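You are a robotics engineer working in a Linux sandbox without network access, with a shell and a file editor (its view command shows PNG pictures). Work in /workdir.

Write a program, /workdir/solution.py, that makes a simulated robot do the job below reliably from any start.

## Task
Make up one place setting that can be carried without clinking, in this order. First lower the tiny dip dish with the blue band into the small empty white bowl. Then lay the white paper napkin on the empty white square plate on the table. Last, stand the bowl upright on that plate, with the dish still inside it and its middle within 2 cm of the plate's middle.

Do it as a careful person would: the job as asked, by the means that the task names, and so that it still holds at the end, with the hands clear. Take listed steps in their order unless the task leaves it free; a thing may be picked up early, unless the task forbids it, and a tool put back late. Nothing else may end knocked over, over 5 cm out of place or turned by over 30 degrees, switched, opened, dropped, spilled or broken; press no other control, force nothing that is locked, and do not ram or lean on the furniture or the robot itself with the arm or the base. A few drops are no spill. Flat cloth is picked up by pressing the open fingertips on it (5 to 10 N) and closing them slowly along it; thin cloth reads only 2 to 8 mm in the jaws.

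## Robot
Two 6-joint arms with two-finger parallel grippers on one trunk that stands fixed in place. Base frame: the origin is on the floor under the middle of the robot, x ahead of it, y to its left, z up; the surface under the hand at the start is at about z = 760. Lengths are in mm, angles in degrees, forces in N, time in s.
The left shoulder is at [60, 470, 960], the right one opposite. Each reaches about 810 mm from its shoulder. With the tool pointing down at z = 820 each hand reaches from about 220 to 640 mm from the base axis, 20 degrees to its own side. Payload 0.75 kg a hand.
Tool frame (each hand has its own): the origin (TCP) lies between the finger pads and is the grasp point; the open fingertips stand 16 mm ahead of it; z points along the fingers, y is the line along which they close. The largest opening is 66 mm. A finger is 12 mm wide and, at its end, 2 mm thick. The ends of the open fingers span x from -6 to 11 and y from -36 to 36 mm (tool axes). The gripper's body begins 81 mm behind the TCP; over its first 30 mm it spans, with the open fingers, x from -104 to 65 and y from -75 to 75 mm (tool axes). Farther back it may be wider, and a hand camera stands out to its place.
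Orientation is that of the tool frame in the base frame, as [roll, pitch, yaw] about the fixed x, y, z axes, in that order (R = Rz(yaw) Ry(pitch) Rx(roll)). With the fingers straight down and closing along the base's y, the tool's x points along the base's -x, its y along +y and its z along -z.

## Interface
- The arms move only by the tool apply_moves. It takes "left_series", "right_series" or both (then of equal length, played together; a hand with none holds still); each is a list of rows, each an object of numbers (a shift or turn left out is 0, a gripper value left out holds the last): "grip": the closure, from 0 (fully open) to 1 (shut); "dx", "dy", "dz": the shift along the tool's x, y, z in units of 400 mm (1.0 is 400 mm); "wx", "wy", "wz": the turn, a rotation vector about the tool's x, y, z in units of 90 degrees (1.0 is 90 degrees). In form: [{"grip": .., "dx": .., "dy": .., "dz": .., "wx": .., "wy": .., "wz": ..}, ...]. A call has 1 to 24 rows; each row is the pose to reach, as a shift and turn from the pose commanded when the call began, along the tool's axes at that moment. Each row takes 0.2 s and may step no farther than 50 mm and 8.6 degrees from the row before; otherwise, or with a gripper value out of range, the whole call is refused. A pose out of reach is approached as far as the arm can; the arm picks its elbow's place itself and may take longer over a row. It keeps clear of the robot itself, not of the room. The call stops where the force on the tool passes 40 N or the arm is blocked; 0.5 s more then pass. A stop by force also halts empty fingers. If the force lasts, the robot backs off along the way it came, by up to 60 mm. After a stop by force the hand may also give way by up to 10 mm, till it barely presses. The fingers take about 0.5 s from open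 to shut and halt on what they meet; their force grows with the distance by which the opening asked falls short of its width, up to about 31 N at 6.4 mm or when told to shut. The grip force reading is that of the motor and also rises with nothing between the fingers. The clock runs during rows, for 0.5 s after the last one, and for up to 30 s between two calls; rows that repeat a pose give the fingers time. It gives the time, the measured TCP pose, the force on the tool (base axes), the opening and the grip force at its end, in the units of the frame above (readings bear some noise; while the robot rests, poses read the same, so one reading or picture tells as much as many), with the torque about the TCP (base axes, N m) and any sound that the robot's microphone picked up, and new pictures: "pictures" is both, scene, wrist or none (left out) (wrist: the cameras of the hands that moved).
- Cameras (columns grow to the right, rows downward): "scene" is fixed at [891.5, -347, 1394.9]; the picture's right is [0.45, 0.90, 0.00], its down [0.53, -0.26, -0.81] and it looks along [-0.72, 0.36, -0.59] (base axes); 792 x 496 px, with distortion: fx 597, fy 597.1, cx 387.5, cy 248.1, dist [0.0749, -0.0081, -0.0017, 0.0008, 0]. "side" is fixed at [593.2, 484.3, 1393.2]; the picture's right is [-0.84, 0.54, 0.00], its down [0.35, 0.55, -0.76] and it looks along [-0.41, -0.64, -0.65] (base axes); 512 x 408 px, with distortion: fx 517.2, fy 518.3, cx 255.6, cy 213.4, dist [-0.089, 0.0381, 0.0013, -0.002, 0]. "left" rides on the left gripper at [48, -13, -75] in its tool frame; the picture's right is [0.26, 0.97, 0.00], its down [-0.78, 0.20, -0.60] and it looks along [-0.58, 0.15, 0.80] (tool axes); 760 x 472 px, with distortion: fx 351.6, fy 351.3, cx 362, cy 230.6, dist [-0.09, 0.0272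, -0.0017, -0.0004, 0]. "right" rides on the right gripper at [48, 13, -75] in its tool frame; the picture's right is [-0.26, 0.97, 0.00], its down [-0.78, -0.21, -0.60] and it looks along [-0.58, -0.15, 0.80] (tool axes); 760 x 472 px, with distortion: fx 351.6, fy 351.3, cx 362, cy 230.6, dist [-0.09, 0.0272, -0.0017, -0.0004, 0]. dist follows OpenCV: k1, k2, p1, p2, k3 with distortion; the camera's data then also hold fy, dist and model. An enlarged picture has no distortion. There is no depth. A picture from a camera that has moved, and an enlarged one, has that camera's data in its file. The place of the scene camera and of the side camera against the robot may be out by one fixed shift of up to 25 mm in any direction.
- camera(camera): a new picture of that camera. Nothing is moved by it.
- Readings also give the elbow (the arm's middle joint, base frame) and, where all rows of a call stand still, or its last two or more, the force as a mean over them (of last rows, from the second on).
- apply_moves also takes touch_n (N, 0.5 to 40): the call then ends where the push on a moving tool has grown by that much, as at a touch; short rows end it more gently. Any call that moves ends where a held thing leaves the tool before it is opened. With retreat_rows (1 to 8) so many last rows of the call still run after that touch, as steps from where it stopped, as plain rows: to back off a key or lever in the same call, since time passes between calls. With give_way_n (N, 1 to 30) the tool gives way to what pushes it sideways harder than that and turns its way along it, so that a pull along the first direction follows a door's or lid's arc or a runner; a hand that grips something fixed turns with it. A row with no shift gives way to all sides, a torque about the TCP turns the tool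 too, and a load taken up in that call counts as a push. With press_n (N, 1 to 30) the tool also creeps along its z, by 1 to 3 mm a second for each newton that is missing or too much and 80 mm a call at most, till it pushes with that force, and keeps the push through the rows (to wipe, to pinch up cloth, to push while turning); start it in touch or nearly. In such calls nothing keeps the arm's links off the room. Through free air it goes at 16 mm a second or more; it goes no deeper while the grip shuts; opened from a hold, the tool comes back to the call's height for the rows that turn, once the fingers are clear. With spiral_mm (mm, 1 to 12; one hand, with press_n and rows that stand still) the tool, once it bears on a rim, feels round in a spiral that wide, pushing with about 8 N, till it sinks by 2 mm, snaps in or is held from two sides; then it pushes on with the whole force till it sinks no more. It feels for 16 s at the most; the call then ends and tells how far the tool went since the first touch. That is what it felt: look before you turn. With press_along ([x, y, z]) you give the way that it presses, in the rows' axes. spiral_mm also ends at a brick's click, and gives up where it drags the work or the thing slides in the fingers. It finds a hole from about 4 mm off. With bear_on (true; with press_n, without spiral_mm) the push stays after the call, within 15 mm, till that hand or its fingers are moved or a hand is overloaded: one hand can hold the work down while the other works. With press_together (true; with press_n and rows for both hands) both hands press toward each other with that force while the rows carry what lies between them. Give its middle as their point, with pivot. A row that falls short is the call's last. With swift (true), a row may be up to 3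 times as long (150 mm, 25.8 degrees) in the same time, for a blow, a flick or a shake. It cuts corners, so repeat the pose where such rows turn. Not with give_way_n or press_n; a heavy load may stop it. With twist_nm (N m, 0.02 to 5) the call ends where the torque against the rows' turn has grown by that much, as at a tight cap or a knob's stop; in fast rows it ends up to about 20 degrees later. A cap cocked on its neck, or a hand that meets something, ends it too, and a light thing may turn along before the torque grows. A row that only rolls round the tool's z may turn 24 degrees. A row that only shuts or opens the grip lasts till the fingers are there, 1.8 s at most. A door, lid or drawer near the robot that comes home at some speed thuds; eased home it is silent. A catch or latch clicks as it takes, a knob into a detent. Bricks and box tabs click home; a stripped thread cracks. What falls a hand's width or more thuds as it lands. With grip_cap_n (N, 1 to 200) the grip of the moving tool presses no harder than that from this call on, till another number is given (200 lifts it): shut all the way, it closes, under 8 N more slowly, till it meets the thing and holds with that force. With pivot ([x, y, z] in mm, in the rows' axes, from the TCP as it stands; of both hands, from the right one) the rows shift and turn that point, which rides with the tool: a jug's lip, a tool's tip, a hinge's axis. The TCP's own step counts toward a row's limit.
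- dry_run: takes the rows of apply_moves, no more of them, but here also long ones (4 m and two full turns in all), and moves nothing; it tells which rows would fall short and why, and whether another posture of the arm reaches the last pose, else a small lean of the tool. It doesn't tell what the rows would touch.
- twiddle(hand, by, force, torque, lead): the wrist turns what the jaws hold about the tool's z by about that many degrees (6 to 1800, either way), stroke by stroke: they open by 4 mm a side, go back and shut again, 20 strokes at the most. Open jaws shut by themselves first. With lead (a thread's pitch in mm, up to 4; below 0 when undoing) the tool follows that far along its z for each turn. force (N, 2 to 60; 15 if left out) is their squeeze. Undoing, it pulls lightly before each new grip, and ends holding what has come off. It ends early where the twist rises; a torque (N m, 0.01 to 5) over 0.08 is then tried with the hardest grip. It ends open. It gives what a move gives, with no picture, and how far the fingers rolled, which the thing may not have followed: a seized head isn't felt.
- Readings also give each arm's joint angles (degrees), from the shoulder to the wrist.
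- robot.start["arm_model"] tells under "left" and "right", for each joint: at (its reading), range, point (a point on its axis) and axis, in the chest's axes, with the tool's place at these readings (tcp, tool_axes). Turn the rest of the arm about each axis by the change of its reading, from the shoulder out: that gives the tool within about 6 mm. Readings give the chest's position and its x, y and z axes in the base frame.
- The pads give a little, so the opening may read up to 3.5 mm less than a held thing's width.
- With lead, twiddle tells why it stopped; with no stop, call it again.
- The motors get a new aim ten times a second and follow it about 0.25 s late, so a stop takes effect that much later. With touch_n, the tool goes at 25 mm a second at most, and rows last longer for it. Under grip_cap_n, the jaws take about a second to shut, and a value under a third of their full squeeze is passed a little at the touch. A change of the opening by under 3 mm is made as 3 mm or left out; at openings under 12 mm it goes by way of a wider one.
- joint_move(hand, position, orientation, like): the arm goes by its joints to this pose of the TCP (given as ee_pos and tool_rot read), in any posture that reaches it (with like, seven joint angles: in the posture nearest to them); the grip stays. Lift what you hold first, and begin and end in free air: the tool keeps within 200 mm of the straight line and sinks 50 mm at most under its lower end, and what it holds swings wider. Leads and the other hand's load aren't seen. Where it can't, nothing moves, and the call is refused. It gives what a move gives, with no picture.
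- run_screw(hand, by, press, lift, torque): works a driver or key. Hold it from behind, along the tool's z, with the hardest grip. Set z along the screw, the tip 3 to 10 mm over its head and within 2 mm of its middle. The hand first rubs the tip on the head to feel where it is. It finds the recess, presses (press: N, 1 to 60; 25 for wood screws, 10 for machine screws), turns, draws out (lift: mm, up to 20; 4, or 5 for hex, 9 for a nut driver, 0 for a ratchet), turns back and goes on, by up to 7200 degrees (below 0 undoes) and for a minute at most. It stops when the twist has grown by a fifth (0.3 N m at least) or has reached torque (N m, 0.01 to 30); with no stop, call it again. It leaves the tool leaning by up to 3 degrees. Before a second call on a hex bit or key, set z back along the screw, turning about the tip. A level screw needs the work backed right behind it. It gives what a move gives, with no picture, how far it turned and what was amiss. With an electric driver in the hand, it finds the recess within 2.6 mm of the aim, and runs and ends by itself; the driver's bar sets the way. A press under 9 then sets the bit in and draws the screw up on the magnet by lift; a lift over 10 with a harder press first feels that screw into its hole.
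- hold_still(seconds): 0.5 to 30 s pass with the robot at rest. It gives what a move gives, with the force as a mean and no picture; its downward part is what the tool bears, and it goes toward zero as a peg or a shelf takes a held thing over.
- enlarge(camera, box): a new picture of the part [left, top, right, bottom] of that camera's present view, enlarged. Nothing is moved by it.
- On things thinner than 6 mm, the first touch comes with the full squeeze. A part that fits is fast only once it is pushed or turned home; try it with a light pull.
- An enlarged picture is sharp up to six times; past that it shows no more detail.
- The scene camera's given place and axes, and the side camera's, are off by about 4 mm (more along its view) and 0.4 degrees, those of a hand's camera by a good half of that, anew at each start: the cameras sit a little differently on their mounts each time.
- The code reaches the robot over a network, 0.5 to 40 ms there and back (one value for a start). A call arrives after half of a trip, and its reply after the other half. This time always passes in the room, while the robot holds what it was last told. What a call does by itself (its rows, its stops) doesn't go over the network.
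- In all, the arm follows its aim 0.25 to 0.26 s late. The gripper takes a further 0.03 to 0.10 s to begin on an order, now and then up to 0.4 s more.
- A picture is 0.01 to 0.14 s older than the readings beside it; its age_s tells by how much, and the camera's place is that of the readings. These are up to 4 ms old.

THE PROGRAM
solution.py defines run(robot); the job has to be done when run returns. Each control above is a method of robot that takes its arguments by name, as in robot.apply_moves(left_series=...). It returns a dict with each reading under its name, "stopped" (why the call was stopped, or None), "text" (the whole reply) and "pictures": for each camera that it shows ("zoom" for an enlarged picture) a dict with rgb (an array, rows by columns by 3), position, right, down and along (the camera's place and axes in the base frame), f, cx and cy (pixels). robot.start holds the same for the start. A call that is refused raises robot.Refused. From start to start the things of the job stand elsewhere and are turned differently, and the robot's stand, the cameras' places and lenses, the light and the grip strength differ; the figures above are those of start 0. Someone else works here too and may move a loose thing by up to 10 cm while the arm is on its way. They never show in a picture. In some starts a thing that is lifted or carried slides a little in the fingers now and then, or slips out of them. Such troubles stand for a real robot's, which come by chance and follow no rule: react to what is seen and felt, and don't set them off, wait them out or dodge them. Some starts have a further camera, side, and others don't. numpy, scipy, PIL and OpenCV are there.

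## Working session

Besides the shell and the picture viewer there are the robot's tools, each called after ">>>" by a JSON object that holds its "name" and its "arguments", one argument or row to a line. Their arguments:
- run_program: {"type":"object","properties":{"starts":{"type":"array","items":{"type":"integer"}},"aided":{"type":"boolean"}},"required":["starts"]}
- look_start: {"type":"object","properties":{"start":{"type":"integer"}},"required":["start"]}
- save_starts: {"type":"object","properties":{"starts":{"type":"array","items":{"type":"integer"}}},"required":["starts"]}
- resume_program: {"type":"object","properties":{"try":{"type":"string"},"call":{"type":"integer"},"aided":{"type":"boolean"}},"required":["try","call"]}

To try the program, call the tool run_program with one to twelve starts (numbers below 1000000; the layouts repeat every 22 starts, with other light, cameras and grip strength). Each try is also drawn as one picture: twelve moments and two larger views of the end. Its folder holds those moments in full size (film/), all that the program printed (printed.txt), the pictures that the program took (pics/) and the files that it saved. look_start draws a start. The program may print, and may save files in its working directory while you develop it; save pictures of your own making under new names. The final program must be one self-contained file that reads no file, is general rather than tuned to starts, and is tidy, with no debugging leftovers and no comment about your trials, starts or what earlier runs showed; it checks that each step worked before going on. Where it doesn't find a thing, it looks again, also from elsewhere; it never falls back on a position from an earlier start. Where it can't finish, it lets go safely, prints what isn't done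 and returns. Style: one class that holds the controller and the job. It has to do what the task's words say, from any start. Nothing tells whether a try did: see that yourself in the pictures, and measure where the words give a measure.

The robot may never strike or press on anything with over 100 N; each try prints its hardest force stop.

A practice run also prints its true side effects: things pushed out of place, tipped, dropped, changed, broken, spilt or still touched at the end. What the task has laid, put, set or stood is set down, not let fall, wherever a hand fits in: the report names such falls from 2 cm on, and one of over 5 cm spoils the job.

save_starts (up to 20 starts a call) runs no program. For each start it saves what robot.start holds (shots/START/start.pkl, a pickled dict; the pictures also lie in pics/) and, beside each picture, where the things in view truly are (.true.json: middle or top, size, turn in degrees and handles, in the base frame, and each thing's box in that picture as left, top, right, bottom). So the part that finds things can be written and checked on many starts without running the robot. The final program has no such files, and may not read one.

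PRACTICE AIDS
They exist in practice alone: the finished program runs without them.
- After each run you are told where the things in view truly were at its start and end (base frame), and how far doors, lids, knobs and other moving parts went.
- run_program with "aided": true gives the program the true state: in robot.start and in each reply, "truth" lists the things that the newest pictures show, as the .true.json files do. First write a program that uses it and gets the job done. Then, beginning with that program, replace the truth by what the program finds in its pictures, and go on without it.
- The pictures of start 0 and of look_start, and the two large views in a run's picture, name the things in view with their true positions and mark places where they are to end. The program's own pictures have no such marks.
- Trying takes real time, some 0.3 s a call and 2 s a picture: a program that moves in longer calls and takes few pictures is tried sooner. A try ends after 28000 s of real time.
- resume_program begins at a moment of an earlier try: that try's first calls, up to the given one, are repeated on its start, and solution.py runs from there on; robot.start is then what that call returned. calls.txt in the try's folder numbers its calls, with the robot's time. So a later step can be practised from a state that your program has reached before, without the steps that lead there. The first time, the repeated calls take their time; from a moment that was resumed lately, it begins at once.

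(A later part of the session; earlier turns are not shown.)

View /workdir/view/a.png

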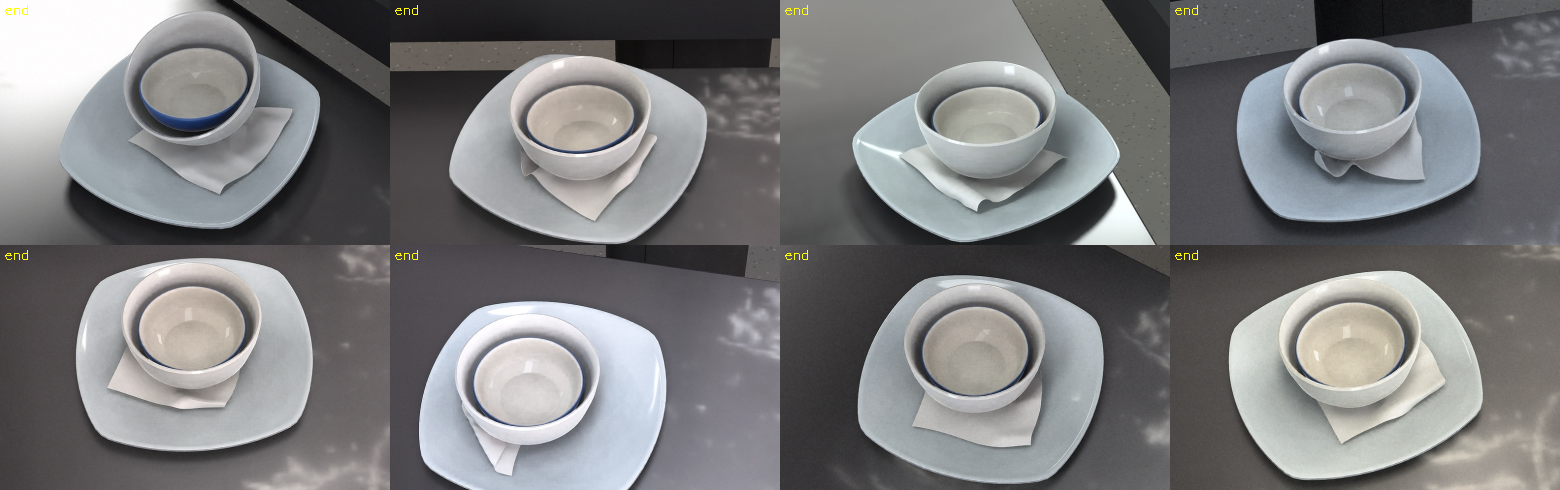

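```bash
cd /workdir && cat src/job.py
```

```text
# Degrees by which the walls of the dish and the bowl lean outwards at the rim.
WALL = 13.5
PINCH_DEPTH = {"dish": 14.0, "bowl": 14.0}
SAFE_DEPTH = 5.0
PINCH_OPENING = {"dish": 24.0, "bowl": 21.0}
NAPKIN_OPENING = 32.0
NAPKIN_BITE = 5.0
# Both fingertips have to bear for the paper to fold; each new pinch leans the tool a little differently.
NAPKIN_TILTS = (0.0, -2.0, 1.5)
# Height of a carried thing's foot over the table.
CARRY = 33.0
# Depth of the dish's rim under the bowl's, when it sits level.
DISH_SUNK = 16.0
# Height of the bowl's rim over the plate's, when it stands on the napkin.
BOWL_ON_PLATE = HEIGHT["bowl"] - PLATE_DEPTH
# How far from its shoulder a hand takes and puts things with ease.
TAKE_REACH = 690.0
PUT_REACH = 645.0
SURE = {"dish": 0.45, "bowl": 0.45, "plate": 0.45, "napkin": 0.35}
ROUNDS = 20


class PlaceSetting:
    """Puts the dish into the bowl, the napkin on the plate, and the bowl on the napkin."""

    def __init__(self, robot):
        self.robot = robot
        self.readings = robot.start
        self.fixed = [name for name in ("scene", "side") if name in robot.start["pictures"]]
        self.command = {hand: self.read_pose(hand) for hand in SHOULDER}
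        self.anchored = {hand: False for hand in SHOULDER}
        self.skew = {hand: np.eye(3) for hand in SHOULDER}
        self.more_sag = {hand: np.zeros(len(SAG)) for hand in SHOULDER}
        self.more_friction = {hand: np.zeros(len(SAG)) for hand in SHOULDER}
        self.hand = "right"
        self.held = None
        self.place = {}
        self.lost = set()
        self.stood = []
        self.ruled_out = {kind: [] for kind in HEIGHT}
        self.marks = {}
        self.pinches = 0
        self.presses = 0
        self.done = [False, False, False]

    def setback(self, what, *lost):
        """The error for a step that has not gone as it should; lost names things to be looked for anew."""
        self.lost.update(lost)
        return RuntimeError(what)

    # ---- Moving the hand that is at work

    def read_pose(self, hand=None):
        hand = hand or self.hand
        axes = Rotation.from_euler("xyz", self.readings[hand + "_tool_rot"], degrees=True).as_matrix()
        return np.array(self.readings[hand + "_ee_pos"], float), axes

    def pose(self):
        """The tool's pose, with the slant taken out that its camera has shown against level rims."""
        position, axes = self.read_pose()
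        return position, self.skew[self.hand] @ axes

    def model(self):
        return self.robot.start["arm_model"][self.hand]

    def joints(self):
        return np.array(self.readings[self.hand + "_joint angles"], float)

    def opening(self):
        return self.readings[self.hand + "_grip_width"]

    def lead(self, pose, joints, way):
        """The command that brings the tool to a pose, with each joint going its way (1, -1, or 0 for at rest)."""
        reach = apart(pose[0] - pose[1][:, 2] * WRIST_TO_TCP, SHOULDER[self.hand])
        here, slopes = kinematics(self.model(), joints)
        sag = SAG + SAG_PER_MM * reach + self.more_sag[self.hand]
        if self.held:
            sag += GIVE[self.held["kind"]] * slopes[2]
        friction = FRICTION + FRICTION_PER_MM * reach + self.more_friction[self.hand]
        return moved(pose, twist(here, kinematics(self.model(), joints + sag + friction * way)[0]))

    def resting(self):
        """The command under which the tool stays where it is."""
        return self.lead(self.read_pose(), self.joints(), 0)

    def anchor(self):
        """Gives the command outright: after a stop or a press it is known only roughly."""
        position, axes = self.command[self.hand] = self.resting()
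        self.readings = self.robot.joint_move(
            hand=self.hand, position=position.tolist(), like=self.joints().tolist(),
            orientation=Rotation.from_matrix(axes).as_euler("xyz", degrees=True).tolist())
        self.anchored[self.hand] = True

    def play(self, poses, openings=None, **options):
        """Plays commanded poses as rows. Returns whether a touch that was asked for ended them."""
        steps, last = [], self.command[self.hand]
        for index, pose in enumerate(poses):
            change = twist(last, pose)
            parts = int(max(np.linalg.norm(change[:3]) / 48, np.linalg.norm(change[3:]) / 8.4)) + 1
            steps += [(moved(last, change * (part + 1) / parts), index) for part in range(parts)]
            last = pose
        for first in range(0, len(steps), 24):
            origin, frame = self.command[self.hand]
            rows = []
            for (position, axes), index in steps[first:first + 24]:
                values = np.r_[frame.T @ (position - origin) / 400, turn_vector(frame.T @ axes) / 90]
                rows.append(dict(zip(ROW_KEYS, map(float, values))))
                if openings is not None:
                    rows[-1]["grip"] = float(np.clip(1 - openings[index] / FULL_OPENING, 0, 1))
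            self.readings = self.robot.apply_moves(**{self.hand + "_series": rows}, **options)
            stopped, short = self.readings["stopped"], "out of reach" in self.readings["text"]
            self.command[self.hand] = position, axes
            if stopped or short or "press_n" in options:
                self.command[self.hand], self.anchored[self.hand] = self.read_pose(), False
            if stopped and "touch_n" in options and "held thing" not in stopped:
                return True
            if stopped or short:
                raise self.setback(stopped or "a pose was out of reach")
        return False

    def follow(self, goals, opening=None, step=35.0, free=True):
        """Takes the tool through poses; the command leads each joint by what holds that joint back.

        Where the hand ends free of all touch, what is left of its lag corrects the lead of later moves.
        """
        hand, model = self.hand, self.model()
        if not self.anchored[hand] and self.read_pose()[0][2] > TABLE + 100:
            self.anchor()
        joints, last = self.joints(), self.read_pose()
        way, farthest, commands = np.zeros(len(joints)), joints, []
        for position, axes in goals:
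            for index, pose in enumerate(path(hand, last, (position, self.skew[hand].T @ axes), step)):
                ahead = joints_after(model, joints, twist(last, pose))
                going = (np.abs(ahead - farthest) > 0.1) | ((ahead - farthest) * way > 0)
                way, farthest = np.where(going, np.sign(ahead - farthest), way), np.where(going, ahead, farthest)
                if index == 0:
                    commands.append(self.lead(last, joints, way))
                commands.append(self.lead(pose, ahead, way))
                joints, last = ahead, pose
        self.play(commands, None if opening is None else [opening] * len(commands))
        if free and self.anchored[hand]:
            lag = np.clip(joints_after(model, self.joints(), twist(self.read_pose(), last)) - self.joints(), -0.6, 0.6)
            self.more_sag[hand] += 0.35 * lag * np.abs(way)
            self.more_friction[hand] = np.clip(self.more_friction[hand] + 0.2 * lag * way, -0.8 * FRICTION, 0.6)

    def move(self, position, axes=None, **options):
        self.follow([(position, self.pose()[1] if axes is None else axes)], **options)

    def settle(self, position, axes, **options):
        """A move that is made good till the tool stands close to the pose."""
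        self.move(position, axes, **options)
        for _ in range(2):
            if np.linalg.norm(self.pose()[0] - position) > 2.5:
                self.move(position, axes, step=3)

    def travel(self, position, axes, opening):
        """Takes the empty hand to a pose, on a way above all that stands on the table."""
        here, frame = self.pose()
        if here[2] < TABLE + 105 and apart(here, position) > 5:
            self.move(within_reach(self.hand, np.r_[here[:2], TABLE + 120], frame), step=20)
        self.move(within_reach(self.hand, position, axes), axes, opening=opening)

    def touch_down(self, position, axes, beyond):
        """Lowers the tool till it bears. Returns how far above the position that was, or None."""
        self.move(position + UP * 9, axes, step=4, free=False)
        origin, frame = self.command[self.hand]
        way_down = max(self.pose()[0][2] - position[2], 0) + beyond + 8
        poses = [(origin - UP * depth, frame) for depth in np.linspace(0, way_down, 25)[1:]]
        return self.pose()[0][2] - position[2] if self.play(poses, touch_n=4) else None

    def grip(self, *openings, **options):
        """Works the fingers while the tool stays put."""
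        self.play([self.read_pose() if "press_n" in options else self.resting()] * len(openings), openings, **options)

    def park(self):
        position = SHOULDER[self.hand] * [1, 0.96, 1] + [220, 0, 60]
        if np.linalg.norm(self.pose()[0] - position) > 40:
            self.travel(position, tool_axes(self.hand, np.array([1.0, 0, 0]), 0), FULL_OPENING)

    def use(self, hand):
        if hand != self.hand:
            self.park()
            self.hand = hand

    def park_both(self):
        self.use("left" if self.hand == "right" else "right")
        self.park()

    # ---- Seeing

    def picture(self, name=None):
        """A picture from a fixed camera, or from the hand at work without its fingers."""
        cam = prepare(self.robot.camera(camera=name or self.hand)["pictures"][name or self.hand])
        return cam if name else hide(turned(cam, self.skew[self.hand], self.pose()[0]),
                                     finger_solids(*self.pose(), self.opening()))

    def standing(self, kind):
        """A thing's last place, at the height that its rim has on the table or on the plate."""
        place = self.place[kind]
        on_plate = kind != "plate" and "plate" in self.place and apart(place, self.place["plate"]) < 70
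        return np.r_[place[:2], TABLE + HEIGHT[kind] + on_plate * (HEIGHT["plate"] - PLATE_DEPTH)]

    def likeliest(self, cams, kind):
        """The place on which pictures agree best for a thing, or None."""
        near = self.place.get(kind)
        areas = [((480, y), 400) for y in (-400, 400)] if near is None else [(near[:2], 220)]
        seen = [[thing for middle, reach in areas
                 for thing in spot(cam, kind, np.r_[middle, TABLE + HEIGHT[kind]], reach, 30, 1.5, near is None)
                 if thing["belief"] > 0.15 and min(apart(thing["middle"], s) for s in SHOULDER.values()) < 820
                 and all(apart(thing["middle"], wrong) > 60 for wrong in self.ruled_out[kind])] for cam in cams]
        best, place = 0.3, None
        for thing in sum(seen, []):
            alike = [[other for other in things if apart(other["middle"], thing["middle"]) < 50] for things in seen]
            alike = [max(things, key=lambda other: other["belief"]) for things in alike if things]
            weights = np.array([other["belief"] for other in alike])
            if weights.sum() > best:
                best, place = weights.sum(), np.average([other["middle"] for other in alike], 0, weights ** 2)
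        return None if place is None else np.r_[place[:2], TABLE + HEIGHT[kind]]

    def survey(self):
        """Finds the lost things roughly: with the fixed cameras, and failing that with the hands' from high up."""
        self.park_both()
        views = [None] + [(hand, bearing) for hand in ("right", "left") for bearing in (35, 0, 65, -35)]
        for view in views:
            if view is None:
                cams = [self.picture(name) for name in self.fixed]
            else:
                self.use(view[0])
                heading = turn(UP * -CAMERA_SIDE[self.hand] * view[1]) @ [1, 0, 0]
                self.travel(SHOULDER[self.hand] + heading * 400 + UP * 90, tool_axes(self.hand, heading, 10), FULL_OPENING)
                cams = [self.picture()]
            for kind in sorted(self.lost):
                place = self.likeliest(cams, kind)
                if place is not None:
                    self.place[kind] = place
                    self.lost.remove(kind)
            if not self.lost:
                return
        for kind in self.lost:
            self.place.pop(kind, None)
            self.ruled_out[kind] = []
        raise self.setback("found no " + " and no ".join(sorted(self.lost)))

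    def sight(self, kind, reach):
        """The thing as the hand's camera shows it within reach of its last place, or None."""
        cam, flat = self.picture(), kind == "napkin"
        things = spot(cam, kind, self.standing(kind), reach, 13, 0.5 if flat else 3.0, flat)
        if not things or things[0]["belief"] < SURE[kind]:
            return None
        thing = dict(things[0], cam=cam)
        if not flat and lean_of(thing["axes"]) < 8:
            fix, position = swing(thing["axes"][:, 2], UP), self.pose()[0]
            self.skew[self.hand] = fix @ self.skew[self.hand]
            thing.update(middle=position + fix @ (thing["middle"] - position), axes=fix @ thing["axes"],
                         cam=turned(cam, fix, position))
        self.place[kind] = thing["middle"]
        return thing

    def find(self, kind):
        """Looks at a thing from above till it lies well in view."""
        higher = 0.0
        for _ in range(5):
            guess = self.standing(kind)
            heading = self.heading_at(guess)
            if kind in RINGS:
                axes = tool_axes(self.hand, heading, self.pinch_tilt(kind, guess))
                position = guess - heading * RADIUS[kind] - axes @ [-20, 0, 90]
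            elif kind == "plate":
                axes = tool_axes(self.hand, heading, WALL)
                position = guess - heading * RADIUS["bowl"] - axes @ [-50, 0, 140]
            else:
                axes = tool_axes(self.hand, heading, 0)
                position = guess - axes @ [-30, 0, 115]
            self.travel(position + UP * higher, axes, FULL_OPENING)
            thing = self.sight(kind, 140)
            if thing is None and higher:
                break
            if thing and not higher and apart(thing["middle"], guess) < 45:
                self.stood.append(thing["middle"])
                return thing
            higher = 0.0 if thing else 110.0
        self.ruled_out[kind].append(self.place[kind])
        raise self.setback(f"the {kind} is not where it was thought to be", kind)

    def mark(self, kind):
        """Notes where the fixed cameras show a thing, whose place the hand has just seen."""
        self.marks = {}
        for name in self.fixed:
            things = spot(self.picture(name), kind, self.standing(kind), 60, 30, 1.0)
            if things and things[0]["belief"] > 0.45:
                self.marks[name] = things[0]["middle"]

    def has_moved(self, kind):
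        """Whether the fixed cameras show the marked thing elsewhere; its place then follows."""
        for name, middle in self.marks.items():
< truncated lines 299-419 >
...      return min(options, key=lambda option: option[0])[1:]

    def straddle(self, vessel):
        """Brings the open fingers down astride a rim. Returns the vessel as it is seen from there."""
        kind = vessel["kind"]
        dish = dish_inside(vessel["cam"], vessel) if kind == "bowl" else None
        position, axes, depth = self.pinch_pose(vessel, dish)
        for _ in range(6):
            self.move(position - axes[:, 2] * (depth + 17), axes, opening=PINCH_OPENING[kind], step=15)
            closer = self.sight(kind, 100)
            if closer is None:
                raise self.setback(f"the {kind} is gone from under the fingers")
            shift, vessel = closer["middle"] - vessel["middle"], closer
            position = position + shift
            if np.linalg.norm(level(shift)) > 25:
                position, axes, depth = self.pinch_pose(vessel, None if dish is None else dish_inside(vessel["cam"], vessel))
            if np.linalg.norm(level(shift)) > 8:
                continue
            self.settle(position - axes[:, 2] * (depth + 6), axes, step=4)
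            self.move(position, axes, step=4, free=False)
            there = fit(self.picture(), kind, vessel["middle"], vessel["axes"], (5, 5, 2), 0.7)
            aside, reached = self.rim_in_fingers(there)
            if there["score"] > 0.4 and aside < 7 and abs(depth - reached) < 6:
                if depth - reached > 2:
                    origin, frame = self.command[self.hand]
                    self.play([(origin + axes[:, 2] * (depth - reached), frame)])
                return there
            self.move(self.pose()[0] - axes[:, 2] * (depth + 12), step=6, free=False)
        raise self.setback(f"the {kind}'s rim does not come between the fingers")

    def take(self, vessel):
        """Pinches the rim of the dish or the bowl that the hand is looking at, and lifts it a little."""
        kind, vessel = vessel["kind"], self.straddle(vessel)
        self.grip(16, 12, 8, 0, 0, 0, 0, 0, 0)
        if self.opening() < 0.8:
            raise self.setback(f"the fingers shut on no {kind}")
        position, axes = self.pose()
        self.held = {"kind": kind, "middle": axes.T @ (vessel["middle"] - position), "upright": axes.T @ vessel["axes"][:, 2]}
        rise = max(TABLE + CARRY + HEIGHT[kind] - self.standing(kind)[2], 20)
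        self.move(within_reach(self.hand, position + UP * rise, axes), step=8)
        self.look_at_held(SAFE_DEPTH)

    def held_place(self):
        position, axes = self.pose()
        return position + axes @ self.held["middle"]

    def holding(self, middle):
        """The tool's pose that holds the rim level with its middle at a place."""
        axes = tool_axes(self.hand, self.heading_at(middle), WALL)
        axes = swing(axes @ self.held["upright"], UP) @ axes
        return middle - axes @ self.held["middle"], axes

    def carry(self, *middles, step=22.0, free=True):
        poses = [self.holding(middle) for middle in middles]
        self.follow([(within_reach(self.hand, position, axes), axes) for position, axes in poses], step=step, free=free)

    def release(self, *slacks):
        """Opens the fingers by so much and draws them out along the wall that they held."""
        self.place[self.held["kind"]] = self.held_place()
        self.held = None
        self.grip(*(self.opening() + np.array(slacks)))
        position, axes = self.pose()
        self.move(position - axes[:, 2] * 34, step=5, free=False)

    def set_aside(self, hands):
        """Sets what is held down on a free part of the table."""
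        kind = self.held["kind"]
        here = self.held_place()
        place = self.free_spot(kind, here, hands)
        if kind == "napkin":
            self.spread(place, unit(level(place - SHOULDER[self.hand])))
            return
        over_bowl = kind == "dish" and apart(here, self.place["bowl"]) < RADIUS["dish"] + RADIUS["bowl"]
        height = place[2] + (HEIGHT["bowl"] + 15 if over_bowl else CARRY)
        self.carry(np.r_[here[:2], height], np.r_[place[:2], height])
        self.touch_down(*self.holding(place), 25)
        self.release(5, 9, 13, 13)

    def level_dish(self, bowl, dish):
        """Returns whether the dish may stay as it sits in the bowl.

        If not, the shut fingertips press the high side of its rim down, a little farther out at each press.
        """
        if lean_of(dish["axes"]) < 10 or self.presses == 4:
            self.presses = 0
            return True
        high, outwards = -unit(level(dish["axes"][:, 2])), unit(level(bowl["middle"] - SHOULDER[self.hand]))
        axes = min((tool_axes(self.hand, sign * np.cross(UP, high), 0) for sign in (1, -1)),
                   key=lambda frame: frame[:, 0] @ outwards)
        spoke = high * (RADIUS["dish"] - 2 + 2 * (self.presses % 3))
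        self.presses += 1
        tilt = self.tilt_to_reach(bowl["middle"] + spoke)
        axes = swing(-UP, tool_axes(self.hand, outwards, tilt)[:, 2]) @ axes
        self.move(bowl["middle"] + spoke - axes[:, 2] * (FINGERTIP + 30), axes, opening=0, step=15)
        closer = self.sight("bowl", 30)
        if closer:
            middle = closer["middle"] - axes[:, 2] * FINGERTIP
            top = middle + dish["middle"] - bowl["middle"] + swing(UP, dish["axes"][:, 2]) @ spoke
            seat = middle + spoke - UP * (DISH_SUNK - 1)
            self.settle(top + UP * 9, axes, step=4)
            self.follow([(top, axes), (seat, axes)], step=2.5, free=False)
            self.move(seat - axes[:, 2] * 45, axes, step=6)
        return False

    # ---- Handling the napkin

    def take_napkin(self, napkin):
        """Pinches an edge of the napkin between a finger on it and a finger beside it, and lifts it."""
        outwards = unit(level(napkin["middle"] - SHOULDER[self.hand]))
        sides = [turn(UP * quarter) @ unit(level(napkin["axes"][:, 0])) for quarter in (0, 90, 180, 270)]
        heading = max(sides, key=lambda way: 10 * way @ outwards - 3 * self.crowding(
            napkin["middle"] - way * NAPKIN_HALF + UP * FINGERTIP, tool_axes(self.hand, way, 0), NAPKIN_OPENING, "napkin"))
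        axes = tool_axes(self.hand, heading, NAPKIN_TILTS[self.pinches % len(NAPKIN_TILTS)])
        for _ in range(3):
            edge = napkin["middle"] - heading * (NAPKIN_HALF - NAPKIN_BITE)
            self.move(edge + UP * (FINGERTIP + 48), axes, opening=NAPKIN_OPENING, step=15)
            closer = [thing for thing in spot(self.picture(), "napkin", napkin["middle"], 40, 8, 0.5) if thing["score"] > 0.5]
            if not closer:
                raise self.setback("the napkin is gone from under the fingers")
            shift, napkin = closer[0]["middle"] - napkin["middle"], closer[0]
            if np.linalg.norm(level(shift)) < 15:
                break
        tips = edge + shift + UP * FINGERTIP
        self.settle(tips + UP * 26, axes, step=8)
        if self.touch_down(tips + UP * 4, axes, 16) is None:
            raise self.setback("the fingers met nothing under the napkin")
        self.pinches += 1
        self.grip(*[NAPKIN_OPENING] * 6, *np.linspace(NAPKIN_OPENING, 0, 12), 0, 0, 0, 0, press_n=6)
        self.grip(0, 0)
        if self.opening() < 0.9:
            raise self.setback("the fingers shut on too little of the napkin")
        self.held = {"kind": "napkin", "middle": axes.T @ heading * (NAPKIN_HALF - NAPKIN_BITE)}
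        self.move(self.pose()[0] + UP * 130 + heading * 20, step=10)
        if self.opening() < 0.4:
            raise self.setback("the napkin stayed behind")

    def spread(self, middle, heading, watched=None):
        """Draws the hanging napkin down and back so that it comes to lie about middle, and lets it go."""
        axes = tool_axes(self.hand, heading, 0)
        tips = middle - heading * (NAPKIN_HALF + 6) + UP * FINGERTIP
        self.move(tips + UP * 125 + heading * 65, axes, step=18)
        if watched and self.has_moved(watched):
            return False
        self.move(tips + UP * 22, axes, step=8)
        if watched and self.has_moved(watched):
            self.move(tips + UP * 125 + heading * 30, axes, step=12)
            return False
        self.touch_down(tips + UP * 3, axes, 16)
        self.place["napkin"], self.held = middle, None
        self.grip(0, 0, 0, *np.linspace(0, NAPKIN_OPENING + 4, 12), *[NAPKIN_OPENING + 4] * 2, press_n=4)
        self.move(self.pose()[0] + UP * 90, step=10, free=False)
        return True

    # ---- The job. Each step first looks whether it is done, so a second call checks the first.

    def nest_dish(self):
        if not self.hand_for("dish", "bowl"):
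            return False
        bowl = self.find("bowl")
        dish = dish_inside(bowl["cam"], bowl)
        if dish:
            self.place["dish"] = dish["middle"]
            return self.level_dish(bowl, dish)
        if self.strain(self.hand, "dish", "bowl") > 15 and not self.hand_for("dish", "bowl"):
            return False
        self.mark("bowl")
        self.take(self.find("dish"))
        for _ in range(5):
            self.has_moved("bowl")
            if self.distance(self.hand, "bowl") > PUT_REACH + 20:
                raise self.setback("the bowl is out of reach")
            if self.lower_dish():
                return False
        raise self.setback("the dish does not get into the bowl", "bowl")

    def lower_dish(self):
        """Carries the dish low up to the bowl, over its rim and down. Returns whether it was let go there."""
        bowl, here = self.place["bowl"], self.held_place()
        way, gap = unit(level(bowl - here)), RADIUS["bowl"] + RADIUS["dish"] + 25
        if apart(here, bowl) > gap + 20 and here[2] < bowl[2] + 20:
            self.carry(np.r_[(bowl - way * gap)[:2], here[2]])
            self.look_at_held(SAFE_DEPTH)
            if self.has_moved("bowl"):
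                return False
        over = bowl + UP * (HEIGHT["dish"] + 15)
        self.carry(np.r_[self.held_place()[:2], over[2]], over)
        for heights, reach in (((42, 14), 25), ((0,), 5)):
            seen = glimpse(self.look_at_held(), "bowl", bowl, np.eye(3), reach)
            if seen is None:
                self.carry(np.r_[self.held_place()[:2], over[2]])
                return False
            self.place["bowl"] = bowl = seen["middle"]
            # The outer finger fits between the two walls till the dish's rim is just under the bowl's.
            lowest = bowl + self.heading_at(bowl) * (1 + self.opening() / 2) - UP * 2.5
            self.carry(*[lowest + UP * height for height in heights], step=5 if heights[0] else 3, free=heights[0] > 0)
        self.release(5, 5, 5, 5)
        return True

    def lay_napkin(self):
        self.hand_for("napkin", "plate")
        plate = self.find("plate")
        if self.pinches:
            middle, size = paper_on(plate["cam"], plate)
            if size > 0.33 and apart(middle, plate["middle"]) < 45:
                return True
        self.mark("plate")
        self.take_napkin(self.find("napkin"))
        self.has_moved("plate")
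        outwards = unit(level(self.place["plate"] - SHOULDER[self.hand]))
        heading = max((turn(UP * quarter) @ plate["axes"][:, 0] for quarter in (0, 90, 180, 270)),
                      key=lambda way: way @ outwards)
        for _ in range(5):
            if self.spread(self.place["plate"] - UP * PLATE_DEPTH, unit(level(heading)), "plate"):
                return False
        raise self.setback("the plate does not keep its place", "plate")

    def stand_bowl(self):
        if not self.hand_for("bowl", "plate"):
            return False
        plate = self.find("plate")
        seat = plate["middle"] + UP * BOWL_ON_PLATE
        bowls = spot(plate["cam"], "bowl", seat, 25, 6, 2.0)
        if bowls and bowls[0]["belief"] > SURE["bowl"] and apart(bowls[0]["middle"], seat) < 15:
            dish = dish_inside(plate["cam"], bowls[0])
            if dish:
                self.place["bowl"] = bowls[0]["middle"]
                return self.level_dish(bowls[0], dish)
        self.mark("plate")
        bowl = self.find("bowl")
        if not dish_inside(bowl["cam"], bowl):
            self.done[0] = False
            raise self.setback("the dish does not show in the bowl", "dish")
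        self.take(bowl)
        for _ in range(5):
            self.has_moved("plate")
            if self.distance(self.hand, "plate") > PUT_REACH + 30:
                raise self.setback("the plate is out of reach")
            if self.lower_bowl(plate["axes"]):
                return False
        raise self.setback("the bowl does not come to stand on the plate", "plate")

    def lower_bowl(self, plate_axes):
        """Carries the bowl over the plate's middle and sets it down. Returns whether it was let go there."""
        over = self.place["plate"] + UP * (BOWL_ON_PLATE + 28)
        self.carry(np.r_[self.held_place()[:2], over[2]], over)
        cam = self.look_at_held()
        if self.has_moved("plate"):
            return False
        seen = glimpse(cam, "plate", self.place["plate"], plate_axes, 12)
        if seen:
            self.place["plate"] = seen["middle"]
        position, axes = self.holding(self.place["plate"] + UP * BOWL_ON_PLATE)
        self.settle(position + UP * 20, axes, step=5)
        if self.touch_down(position, axes, 14) is None or self.has_moved("plate"):
            self.carry(self.held_place() + UP * 28, step=8)
            return False
        self.release(5, 8, 11, 11)
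        return True

    def recover(self):
        """Frees the hand without letting anything fall."""
        if self.held and self.opening() > 0.4:
            self.set_aside({self.hand})
        elif self.held:
            self.place[self.held["kind"]], self.held = self.held_place(), None
        if self.pose()[0][2] < TABLE + 105:
            self.grip(*[max(self.opening(), 14)] * 3)
            self.move(self.pose()[0] - self.pose()[1][:, 2] * 35, step=8, free=False)

    def run(self):
        steps = ((self.nest_dish, "the dish is not in the bowl"), (self.lay_napkin, "the napkin is not on the plate"),
                 (self.stand_bowl, "the bowl does not stand in the middle of the plate"))
        self.lost, troubled = set(HEIGHT), False
        for left in range(ROUNDS + 3, 0, -1):
            try:
                if troubled:
                    self.recover()
                    troubled = False
                if all(self.done) or left <= 3:
                    self.park_both()
                    break
                if self.lost:
                    self.survey()
                index = self.done.index(False)
                self.done[index] = steps[index][0]()
            except (RuntimeError, self.robot.Refused) as trouble:
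                print("Setback:", trouble)
                troubled = True
        for done, (_, lack) in zip(self.done, steps):
            if not done:
                print("Not done:", lack)


def run(robot):
    PlaceSetting(robot).run()
```

```bash
cd /workdir && cat src/arm.py && cat src/dev.py && cat tools/mk tools/sm tools/lg tools/ed.py
```

```text
SHOULDER = {"left": np.array([60.0, 470.0, 960.0]), "right": np.array([60.0, -470.0, 960.0])}
# The way along the tool's y in which its camera sees best.
CAMERA_SIDE = {"left": 1.0, "right": -1.0}
FULL_OPENING = 66.0
FINGERTIP = 16.0
WRIST_TO_TCP = 200.0
WRIST_REACH = 585.0
ROW_KEYS = ("dx", "dy", "dz", "wx", "wy", "wz")
# Degrees by which each joint sags and by which friction holds it back; the shoulder's grow with the wrist's reach.
SAG = np.array([0.0, 0.0, 0.0, -0.3, 0.08, -0.08, 0.0])
FRICTION = np.array([0.15, 0.3, 0.0, 0.3, 0.16, 0.3, 0.15])
SAG_PER_MM = np.array([0, -0.003, 0, 0, 0, 0, 0])
FRICTION_PER_MM = np.array([0, 0.0019, 0, 0, 0, 0, 0])
# Degrees by which a held thing bends each joint, for each mm that the joint lowers the tool in a degree.
GIVE = {"dish": 0.015, "bowl": 0.04, "napkin": 0.0}


def swing(start, end):
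    """The smallest rotation that takes one unit vector to another."""
    axis = np.cross(start, end)
    return turn(unit(axis) * np.degrees(np.arctan2(np.linalg.norm(axis), start @ end)))


def twist(start, end):
    """Shift and turn from one pose to another, in base axes."""
    return np.r_[end[0] - start[0], turn_vector(end[1] @ start[1].T)]


def moved(pose, change):
    return pose[0] + change[:3], turn(change[3:]) @ pose[1]


def tool_axes(hand, heading, tilt):
    """Fingers down, closing along a heading and pointing that way by tilt."""
    z = heading * np.sin(np.radians(tilt)) - UP * np.cos(np.radians(tilt))
    y = CAMERA_SIDE[hand] * unit(heading - z * (heading @ z))
    return np.c_[np.cross(y, z), y, z]


def unrolled(hand, position, z):
    """Tool axes with the fingers along z and the wrist's last joint in the middle of its range."""
    x = -unit(level(position - SHOULDER[hand]))
    return swing(-UP, z) @ np.c_[x, np.cross(-UP, x), -UP]


def path(hand, start, end, step):
    """Poses along a straight line; the wrist rolls the way that keeps it within its range."""
    first, last = (turn_vector(unrolled(hand, p, axes[:, 2]).T @ axes)[2] for p, axes in (start, end))
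    change = twist(start, end)
    count = int(max(np.linalg.norm(change[:3]) / step,
                    max(np.linalg.norm(change[3:]), abs(last - first)) / min(7.5, 1 + step / 4))) + 1
    poses = []
    for share in np.arange(1, count + 1) / count:
        position = start[0] + change[:3] * share
        z = unit(start[1][:, 2] * (1 - share) + end[1][:, 2] * share)
        poses.append((position, unrolled(hand, position, z) @ turn(UP * (first + (last - first) * share))))
    return poses


def kinematics(model, joints):
    """The tool's pose at joint angles, and its shift and turn for a degree of each joint."""
    frame, shift, lines = np.eye(3), np.zeros(3), []
    for axis, point, change in zip(np.array(model["axis"]), np.array(model["point"]), joints - model["at"]):
        lines.append((frame @ axis, frame @ point + shift))
        spin = turn(axis * change)
        frame, shift = frame @ spin, shift + frame @ (point - spin @ point)
    tcp = frame @ model["tcp"] + shift
    slopes = np.array([np.r_[np.radians(np.cross(axis, tcp - point)), axis] for axis, point in lines]).T
    return (tcp, frame), slopes


def joints_after(model, joints, change):
    """The joint angles at which the tool is shifted and turned by a small change."""
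    goal = moved(kinematics(model, joints)[0], change)
    for _ in range(3):
        pose, slopes = kinematics(model, joints)
        joints = joints + np.linalg.solve(slopes.T @ slopes + 1e-3 * np.eye(len(joints)), slopes.T @ twist(pose, goal))
    return joints


def within_reach(hand, position, axes):
    """The position, drawn towards the shoulder as far as the arm's length demands."""
    wrist = position - axes[:, 2] * WRIST_TO_TCP - SHOULDER[hand]
    excess = np.linalg.norm(wrist[:2]) - np.sqrt(max(WRIST_REACH ** 2 - wrist[2] ** 2, 0))
    return position - unit(level(wrist)) * max(excess, 0)


import pickle, time, functools
np.set_printoptions(precision=1,suppress=True,linewidth=220)
NM={'dish':'dip dish','bowl':'small bowl','plate':'plate at the table edge','napkin':'paper napkin'}
LOG=open('log.txt','w'); MOV=open('mov.txt','w')
def log(*a): print(*a,file=LOG,flush=True)
class Spy:
    def __init__(s,robot):
        s.r=robot; s.start=robot.start; s.Refused=robot.Refused; s.truth={}; s.upd(robot.start); s.n=0; s.t=0
    def upd(s,rep):
        for t in rep.get('truth') or []: s.truth[t['name']]=t
    def __getattr__(s,name):
        def call(**kw):
            rep=getattr(s.r,name)(**kw); s.upd(rep); s.n+=1; s.t=rep.get('t',s.t)
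            if rep.get('stopped') and 'as much as was asked' not in rep['stopped']: log('   STOP',s.n,rep['stopped'][:150])
            for l in rep['text'].split('\n'):
                if 'sound' in l or 'heard' in l or 'microphone' in l: log('   SOUND',s.n,l[:120])
            return rep
        return call
    def tr(s,k):
        t=s.truth.get(NM[k])
        if not t: return ''
        if k=='napkin': return f"T:{np.array(t['centre']).astype(int)} top {t.get('top_z')} open {t.get('lies_open')}"
        return f"T:{k} {np.array(t['centre']).astype(int)} tilt {t.get('tilt')}"
COUNT=[0]; CUR=[None]
def keep(cam,tag,*things):
    COUNT[0]+=1; name='%02d_%s'%(COUNT[0],tag); s=CUR[0]
    im=cam['rgb'][:,:,::-1].copy()
    for f in things:
        for p,h,u in zip(f['pixels'],f['hits'],usable(cam,f['pixels'])):
            if u: cv2.circle(im,(int(p[0]*8),int(p[1]*8)),10,(0,int(255*h),int(255*(1-h))),-1,cv2.LINE_AA,3)
    cv2.imwrite(name+'.jpg',im)
    c={k:v for k,v in cam.items() if k not in('smooth','gx','gy','edges','free','rgb','blue')}
    pickle.dump(dict(cam=c,png=cv2.imencode('.jpg',cam['rgb'],[1,97])[1],free=np.packbits(cam['free']),truth=dict(s.robot.truth),things=[{k:v for k,v in t.items() if k!='cam'} for t in things],pose=s.pose(),opening=s.opening(),hand=s.hand,place=dict(s.place)),open(name+'.pkl','wb'))
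    return name
FITS=[]
_fit=fit
def fit(cam,*a,**k):
    f=_fit(cam,*a,**k); FITS.append((cam,f)); return f
def flush():
    groups={}
    for cam,f in FITS: groups.setdefault((id(cam['rgb']),f['kind']),[]).append((cam,f))
    FITS.clear()
    for (_,kind),g in groups.items():
        cam,f=max(g,key=lambda cf:cf[1].get('b',cf[1]['score'])); s=CUR[0]
        name=keep(cam,cam.get('name','h')+'_'+kind,f)
        log(f"   {name} b{f.get('b',0):.2f} s{f['score']:.2f} v{f['shown']:.2f}",f['middle'],'lean %.1f'%lean_of(f['axes']),s.robot.tr(kind))
_belief=belief
def belief(cam,f,e):
    f['b']=_belief(cam,f,e); return f['b']
_paper=paper_on
def paper_on(cam,plate):
    r=_paper(cam,plate); log('   paper',r[0]-plate['middle'],'size %.2f'%r[1],CUR[0].robot.tr('napkin'),CUR[0].robot.tr('plate')); return r
class Dev(PlaceSetting):
    def picture(s,name=None):
        flush(); cam=PlaceSetting.picture(s,name); cam['name']=name or s.hand[0]; return cam
    def setback(s,what,*lost):
        flush(); log('!!!! SETBACK',what[:110],lost); return PlaceSetting.setback(s,what,*lost)
    def follow(s,goals,**k):
        q0=s.joints(); PlaceSetting.follow(s,goals,**k); e=twist((goals[-1][0],goals[-1][1]),s.pose())
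        print(s.robot.n,s.hand[0],s.held and s.held['kind'],k.get('step',35),int(k.get('free',True)),int(s.anchored[s.hand]),'D%d'%apart(s.pose()[0],SHOULDER[s.hand]),'dq2 %.1f'%(s.joints()-q0)[1],'err %.1f %.1f %.1f'%(e[:3]@unit(level(s.pose()[0]-SHOULDER[s.hand])),e[:3]@np.cross(UP,unit(level(s.pose()[0]-SHOULDER[s.hand]))),e[2]),'ms %.2f %.2f'%(s.more_sag[s.hand][1],s.more_friction[s.hand][1]),file=MOV,flush=True)
    def play(s,*a,**k):
        flush(); return PlaceSetting.play(s,*a,**k)
def traced(name):
    inner=getattr(PlaceSetting,name)
    def call(s,*a,**k):
        flush(); arg=' '.join(x if isinstance(x,str) else x['kind'] if isinstance(x,dict) else '' for x in a)
        if name=='level_dish' and lean_of(a[1]['axes'])>=10 or name in('nest_dish','lay_napkin','stand_bowl','recover','set_aside','take','take_napkin','lower_dish','lower_bowl','spread','survey','release'): log(f'[{s.robot.n} t{s.robot.t:.0f}] {s.hand} {name} {arg}')
        r=inner(s,*a,**k)
        if name in('touch_down','rim_in_fingers') and r is not None: log('   ',name,np.array(r,float),'w',s.opening())
        if name=='look_at_held': log('    held',s.held['middle'],100*s.held['upright'],'gf',s.readings[s.hand+'_gripper_force'])
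        if name=='has_moved' and r: flush(); log('    MOVED',arg,s.place[a[0]])
        if name=='take_napkin': log('    napkin w',s.opening())
        if name=='survey': flush(); log('   ',s.place)
        return r
    setattr(Dev,name,call)
for n in('nest_dish','lay_napkin','stand_bowl','recover','set_aside','take','take_napkin','lower_dish','level_dish','lower_bowl','spread','survey','release','touch_down','rim_in_fingers','look_at_held','has_moved'): traced(n)
def run(robot):
    s=CUR[0]=Dev(Spy(robot)); t=time.time()
    s.run(); flush(); log('END',s.done,s.robot.t,'real %.0f'%(time.time()-t))
    if 'plate' in s.place:
        cam=robot.start['pictures']['scene']; p=s.place['plate']; u,v=project(cam,p)[0]; w=150*cam['f']/np.linalg.norm(cam['position']-p); H,W=cam['rgb'].shape[:2]
        cv2.imwrite('end.jpg',s.robot.enlarge(camera='scene',box=[int(max(0,u-w)),int(max(0,v-w*.7)),int(min(W-1,u+w)),int(min(H-1,v+w*.6))])['pictures']['zoom']['rgb'][:,:,::-1])
        log('FINAL',*[s.robot.tr(k) for k in NM])
    s.use('left'); s.travel(np.array([250,330,1150.]),tool_axes('left',np.array([0,-1.,0]),0),66); s.move(np.array([250,330,1200.]),tool_axes('left',np.array([1.,0,0]),75))
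#!/bin/bash
cd /workdir
if [ "$1" = final ]; then cat src/vision.py src/arm.py src/job.py > solution.py; else cat src/vision.py src/arm.py src/job.py src/dev.py > solution.py; fi
python3 -m py_compile solution.py && (python3 -m pyflakes solution.py 2>/dev/null; true)
#!/usr/bin/env python3
"""one-line-per-event summary of dev logs"""
import sys,re,glob
for d in sorted(sum([glob.glob(a) for a in sys.argv[1:]],[])):
    out=[]; last=''
    try: L=open(d+'/log.txt').read().split('\n')
    except OSError: print(d,'no log'); continue
    for i,l in enumerate(L):
        l=re.sub(r'\s+',' ',l).strip().replace('[ ','[')
        m=re.match(r'\[(\d+) t\d+\] (\w)\w+ (\w+) ?(.*)',l)
        if m:
            n=m.group(3)
            if n in('take','take_napkin','level_dish','set_aside','survey'): out.append('%s:%s%s@%s'%(m.group(2),n.replace('take_napkin','take'),' '+m.group(4)[:1] if n.startswith('take') else '',m.group(1)))
        elif 'SETBACK' in l: out.append('!!'+l[13:70].replace('stopped in row','row'))
        elif 'SOUND' in l or 'MOVED' in l: out.append(l[:50] if 'SOUND' in l else 'MOVED')
        elif l.startswith('rim_in'): out.append('d%s'%re.findall(r'[\d.]+',l)[1].split('.')[0])
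        elif l.startswith('touch_down'): out.append('td%.0f'%float(l.split()[1]))
        elif l.startswith('paper'): m=re.match(r'paper \[(\S+) (\S+) .*size (\S+)',l); out.append('paper(%s,%s,%s)'%m.groups())
        elif re.match(r'\d+_[lr]_dish',l) and i and re.search(r'_[lr]_bowl b0\.[4-9]',L[i-1]) and re.search(r' s0\.[5-9]',l): out.append('tilt'+re.search(r'lean (\d+)',l).group(1)+'/'+(re.search(r'tilt (\d+)',l) or ['','?'])[1])
        elif l.startswith('END'): out.append(l.replace('True','T').replace('False','F'))
        elif l.startswith('FINAL') and 'T:' in l: out.append(l.replace('T:','').replace('FINAL',''))
    print(d[5:],' '.join(out))
#!/bin/bash
sed -e 's/spread.*//' -e 's/  */ /g' -e 's/\[ /[/g' -e 's/\.0\([],]\)/\1/g' -e 's/; the commanded pose.*//' -e 's/the force on the tool changed by as much as was asked/touch/' "$@" | cut -c1-210
V='/workdir/src/vision.py'; J='/workdir/src/job.py'; A='/workdir/src/arm.py'; D='/workdir/src/dev.py'
def sub(f,a,b):
    s=open(f).read(); assert s.count(a)==1,(a,s.count(a)); open(f,'w').write(s.replace(a,b))
```

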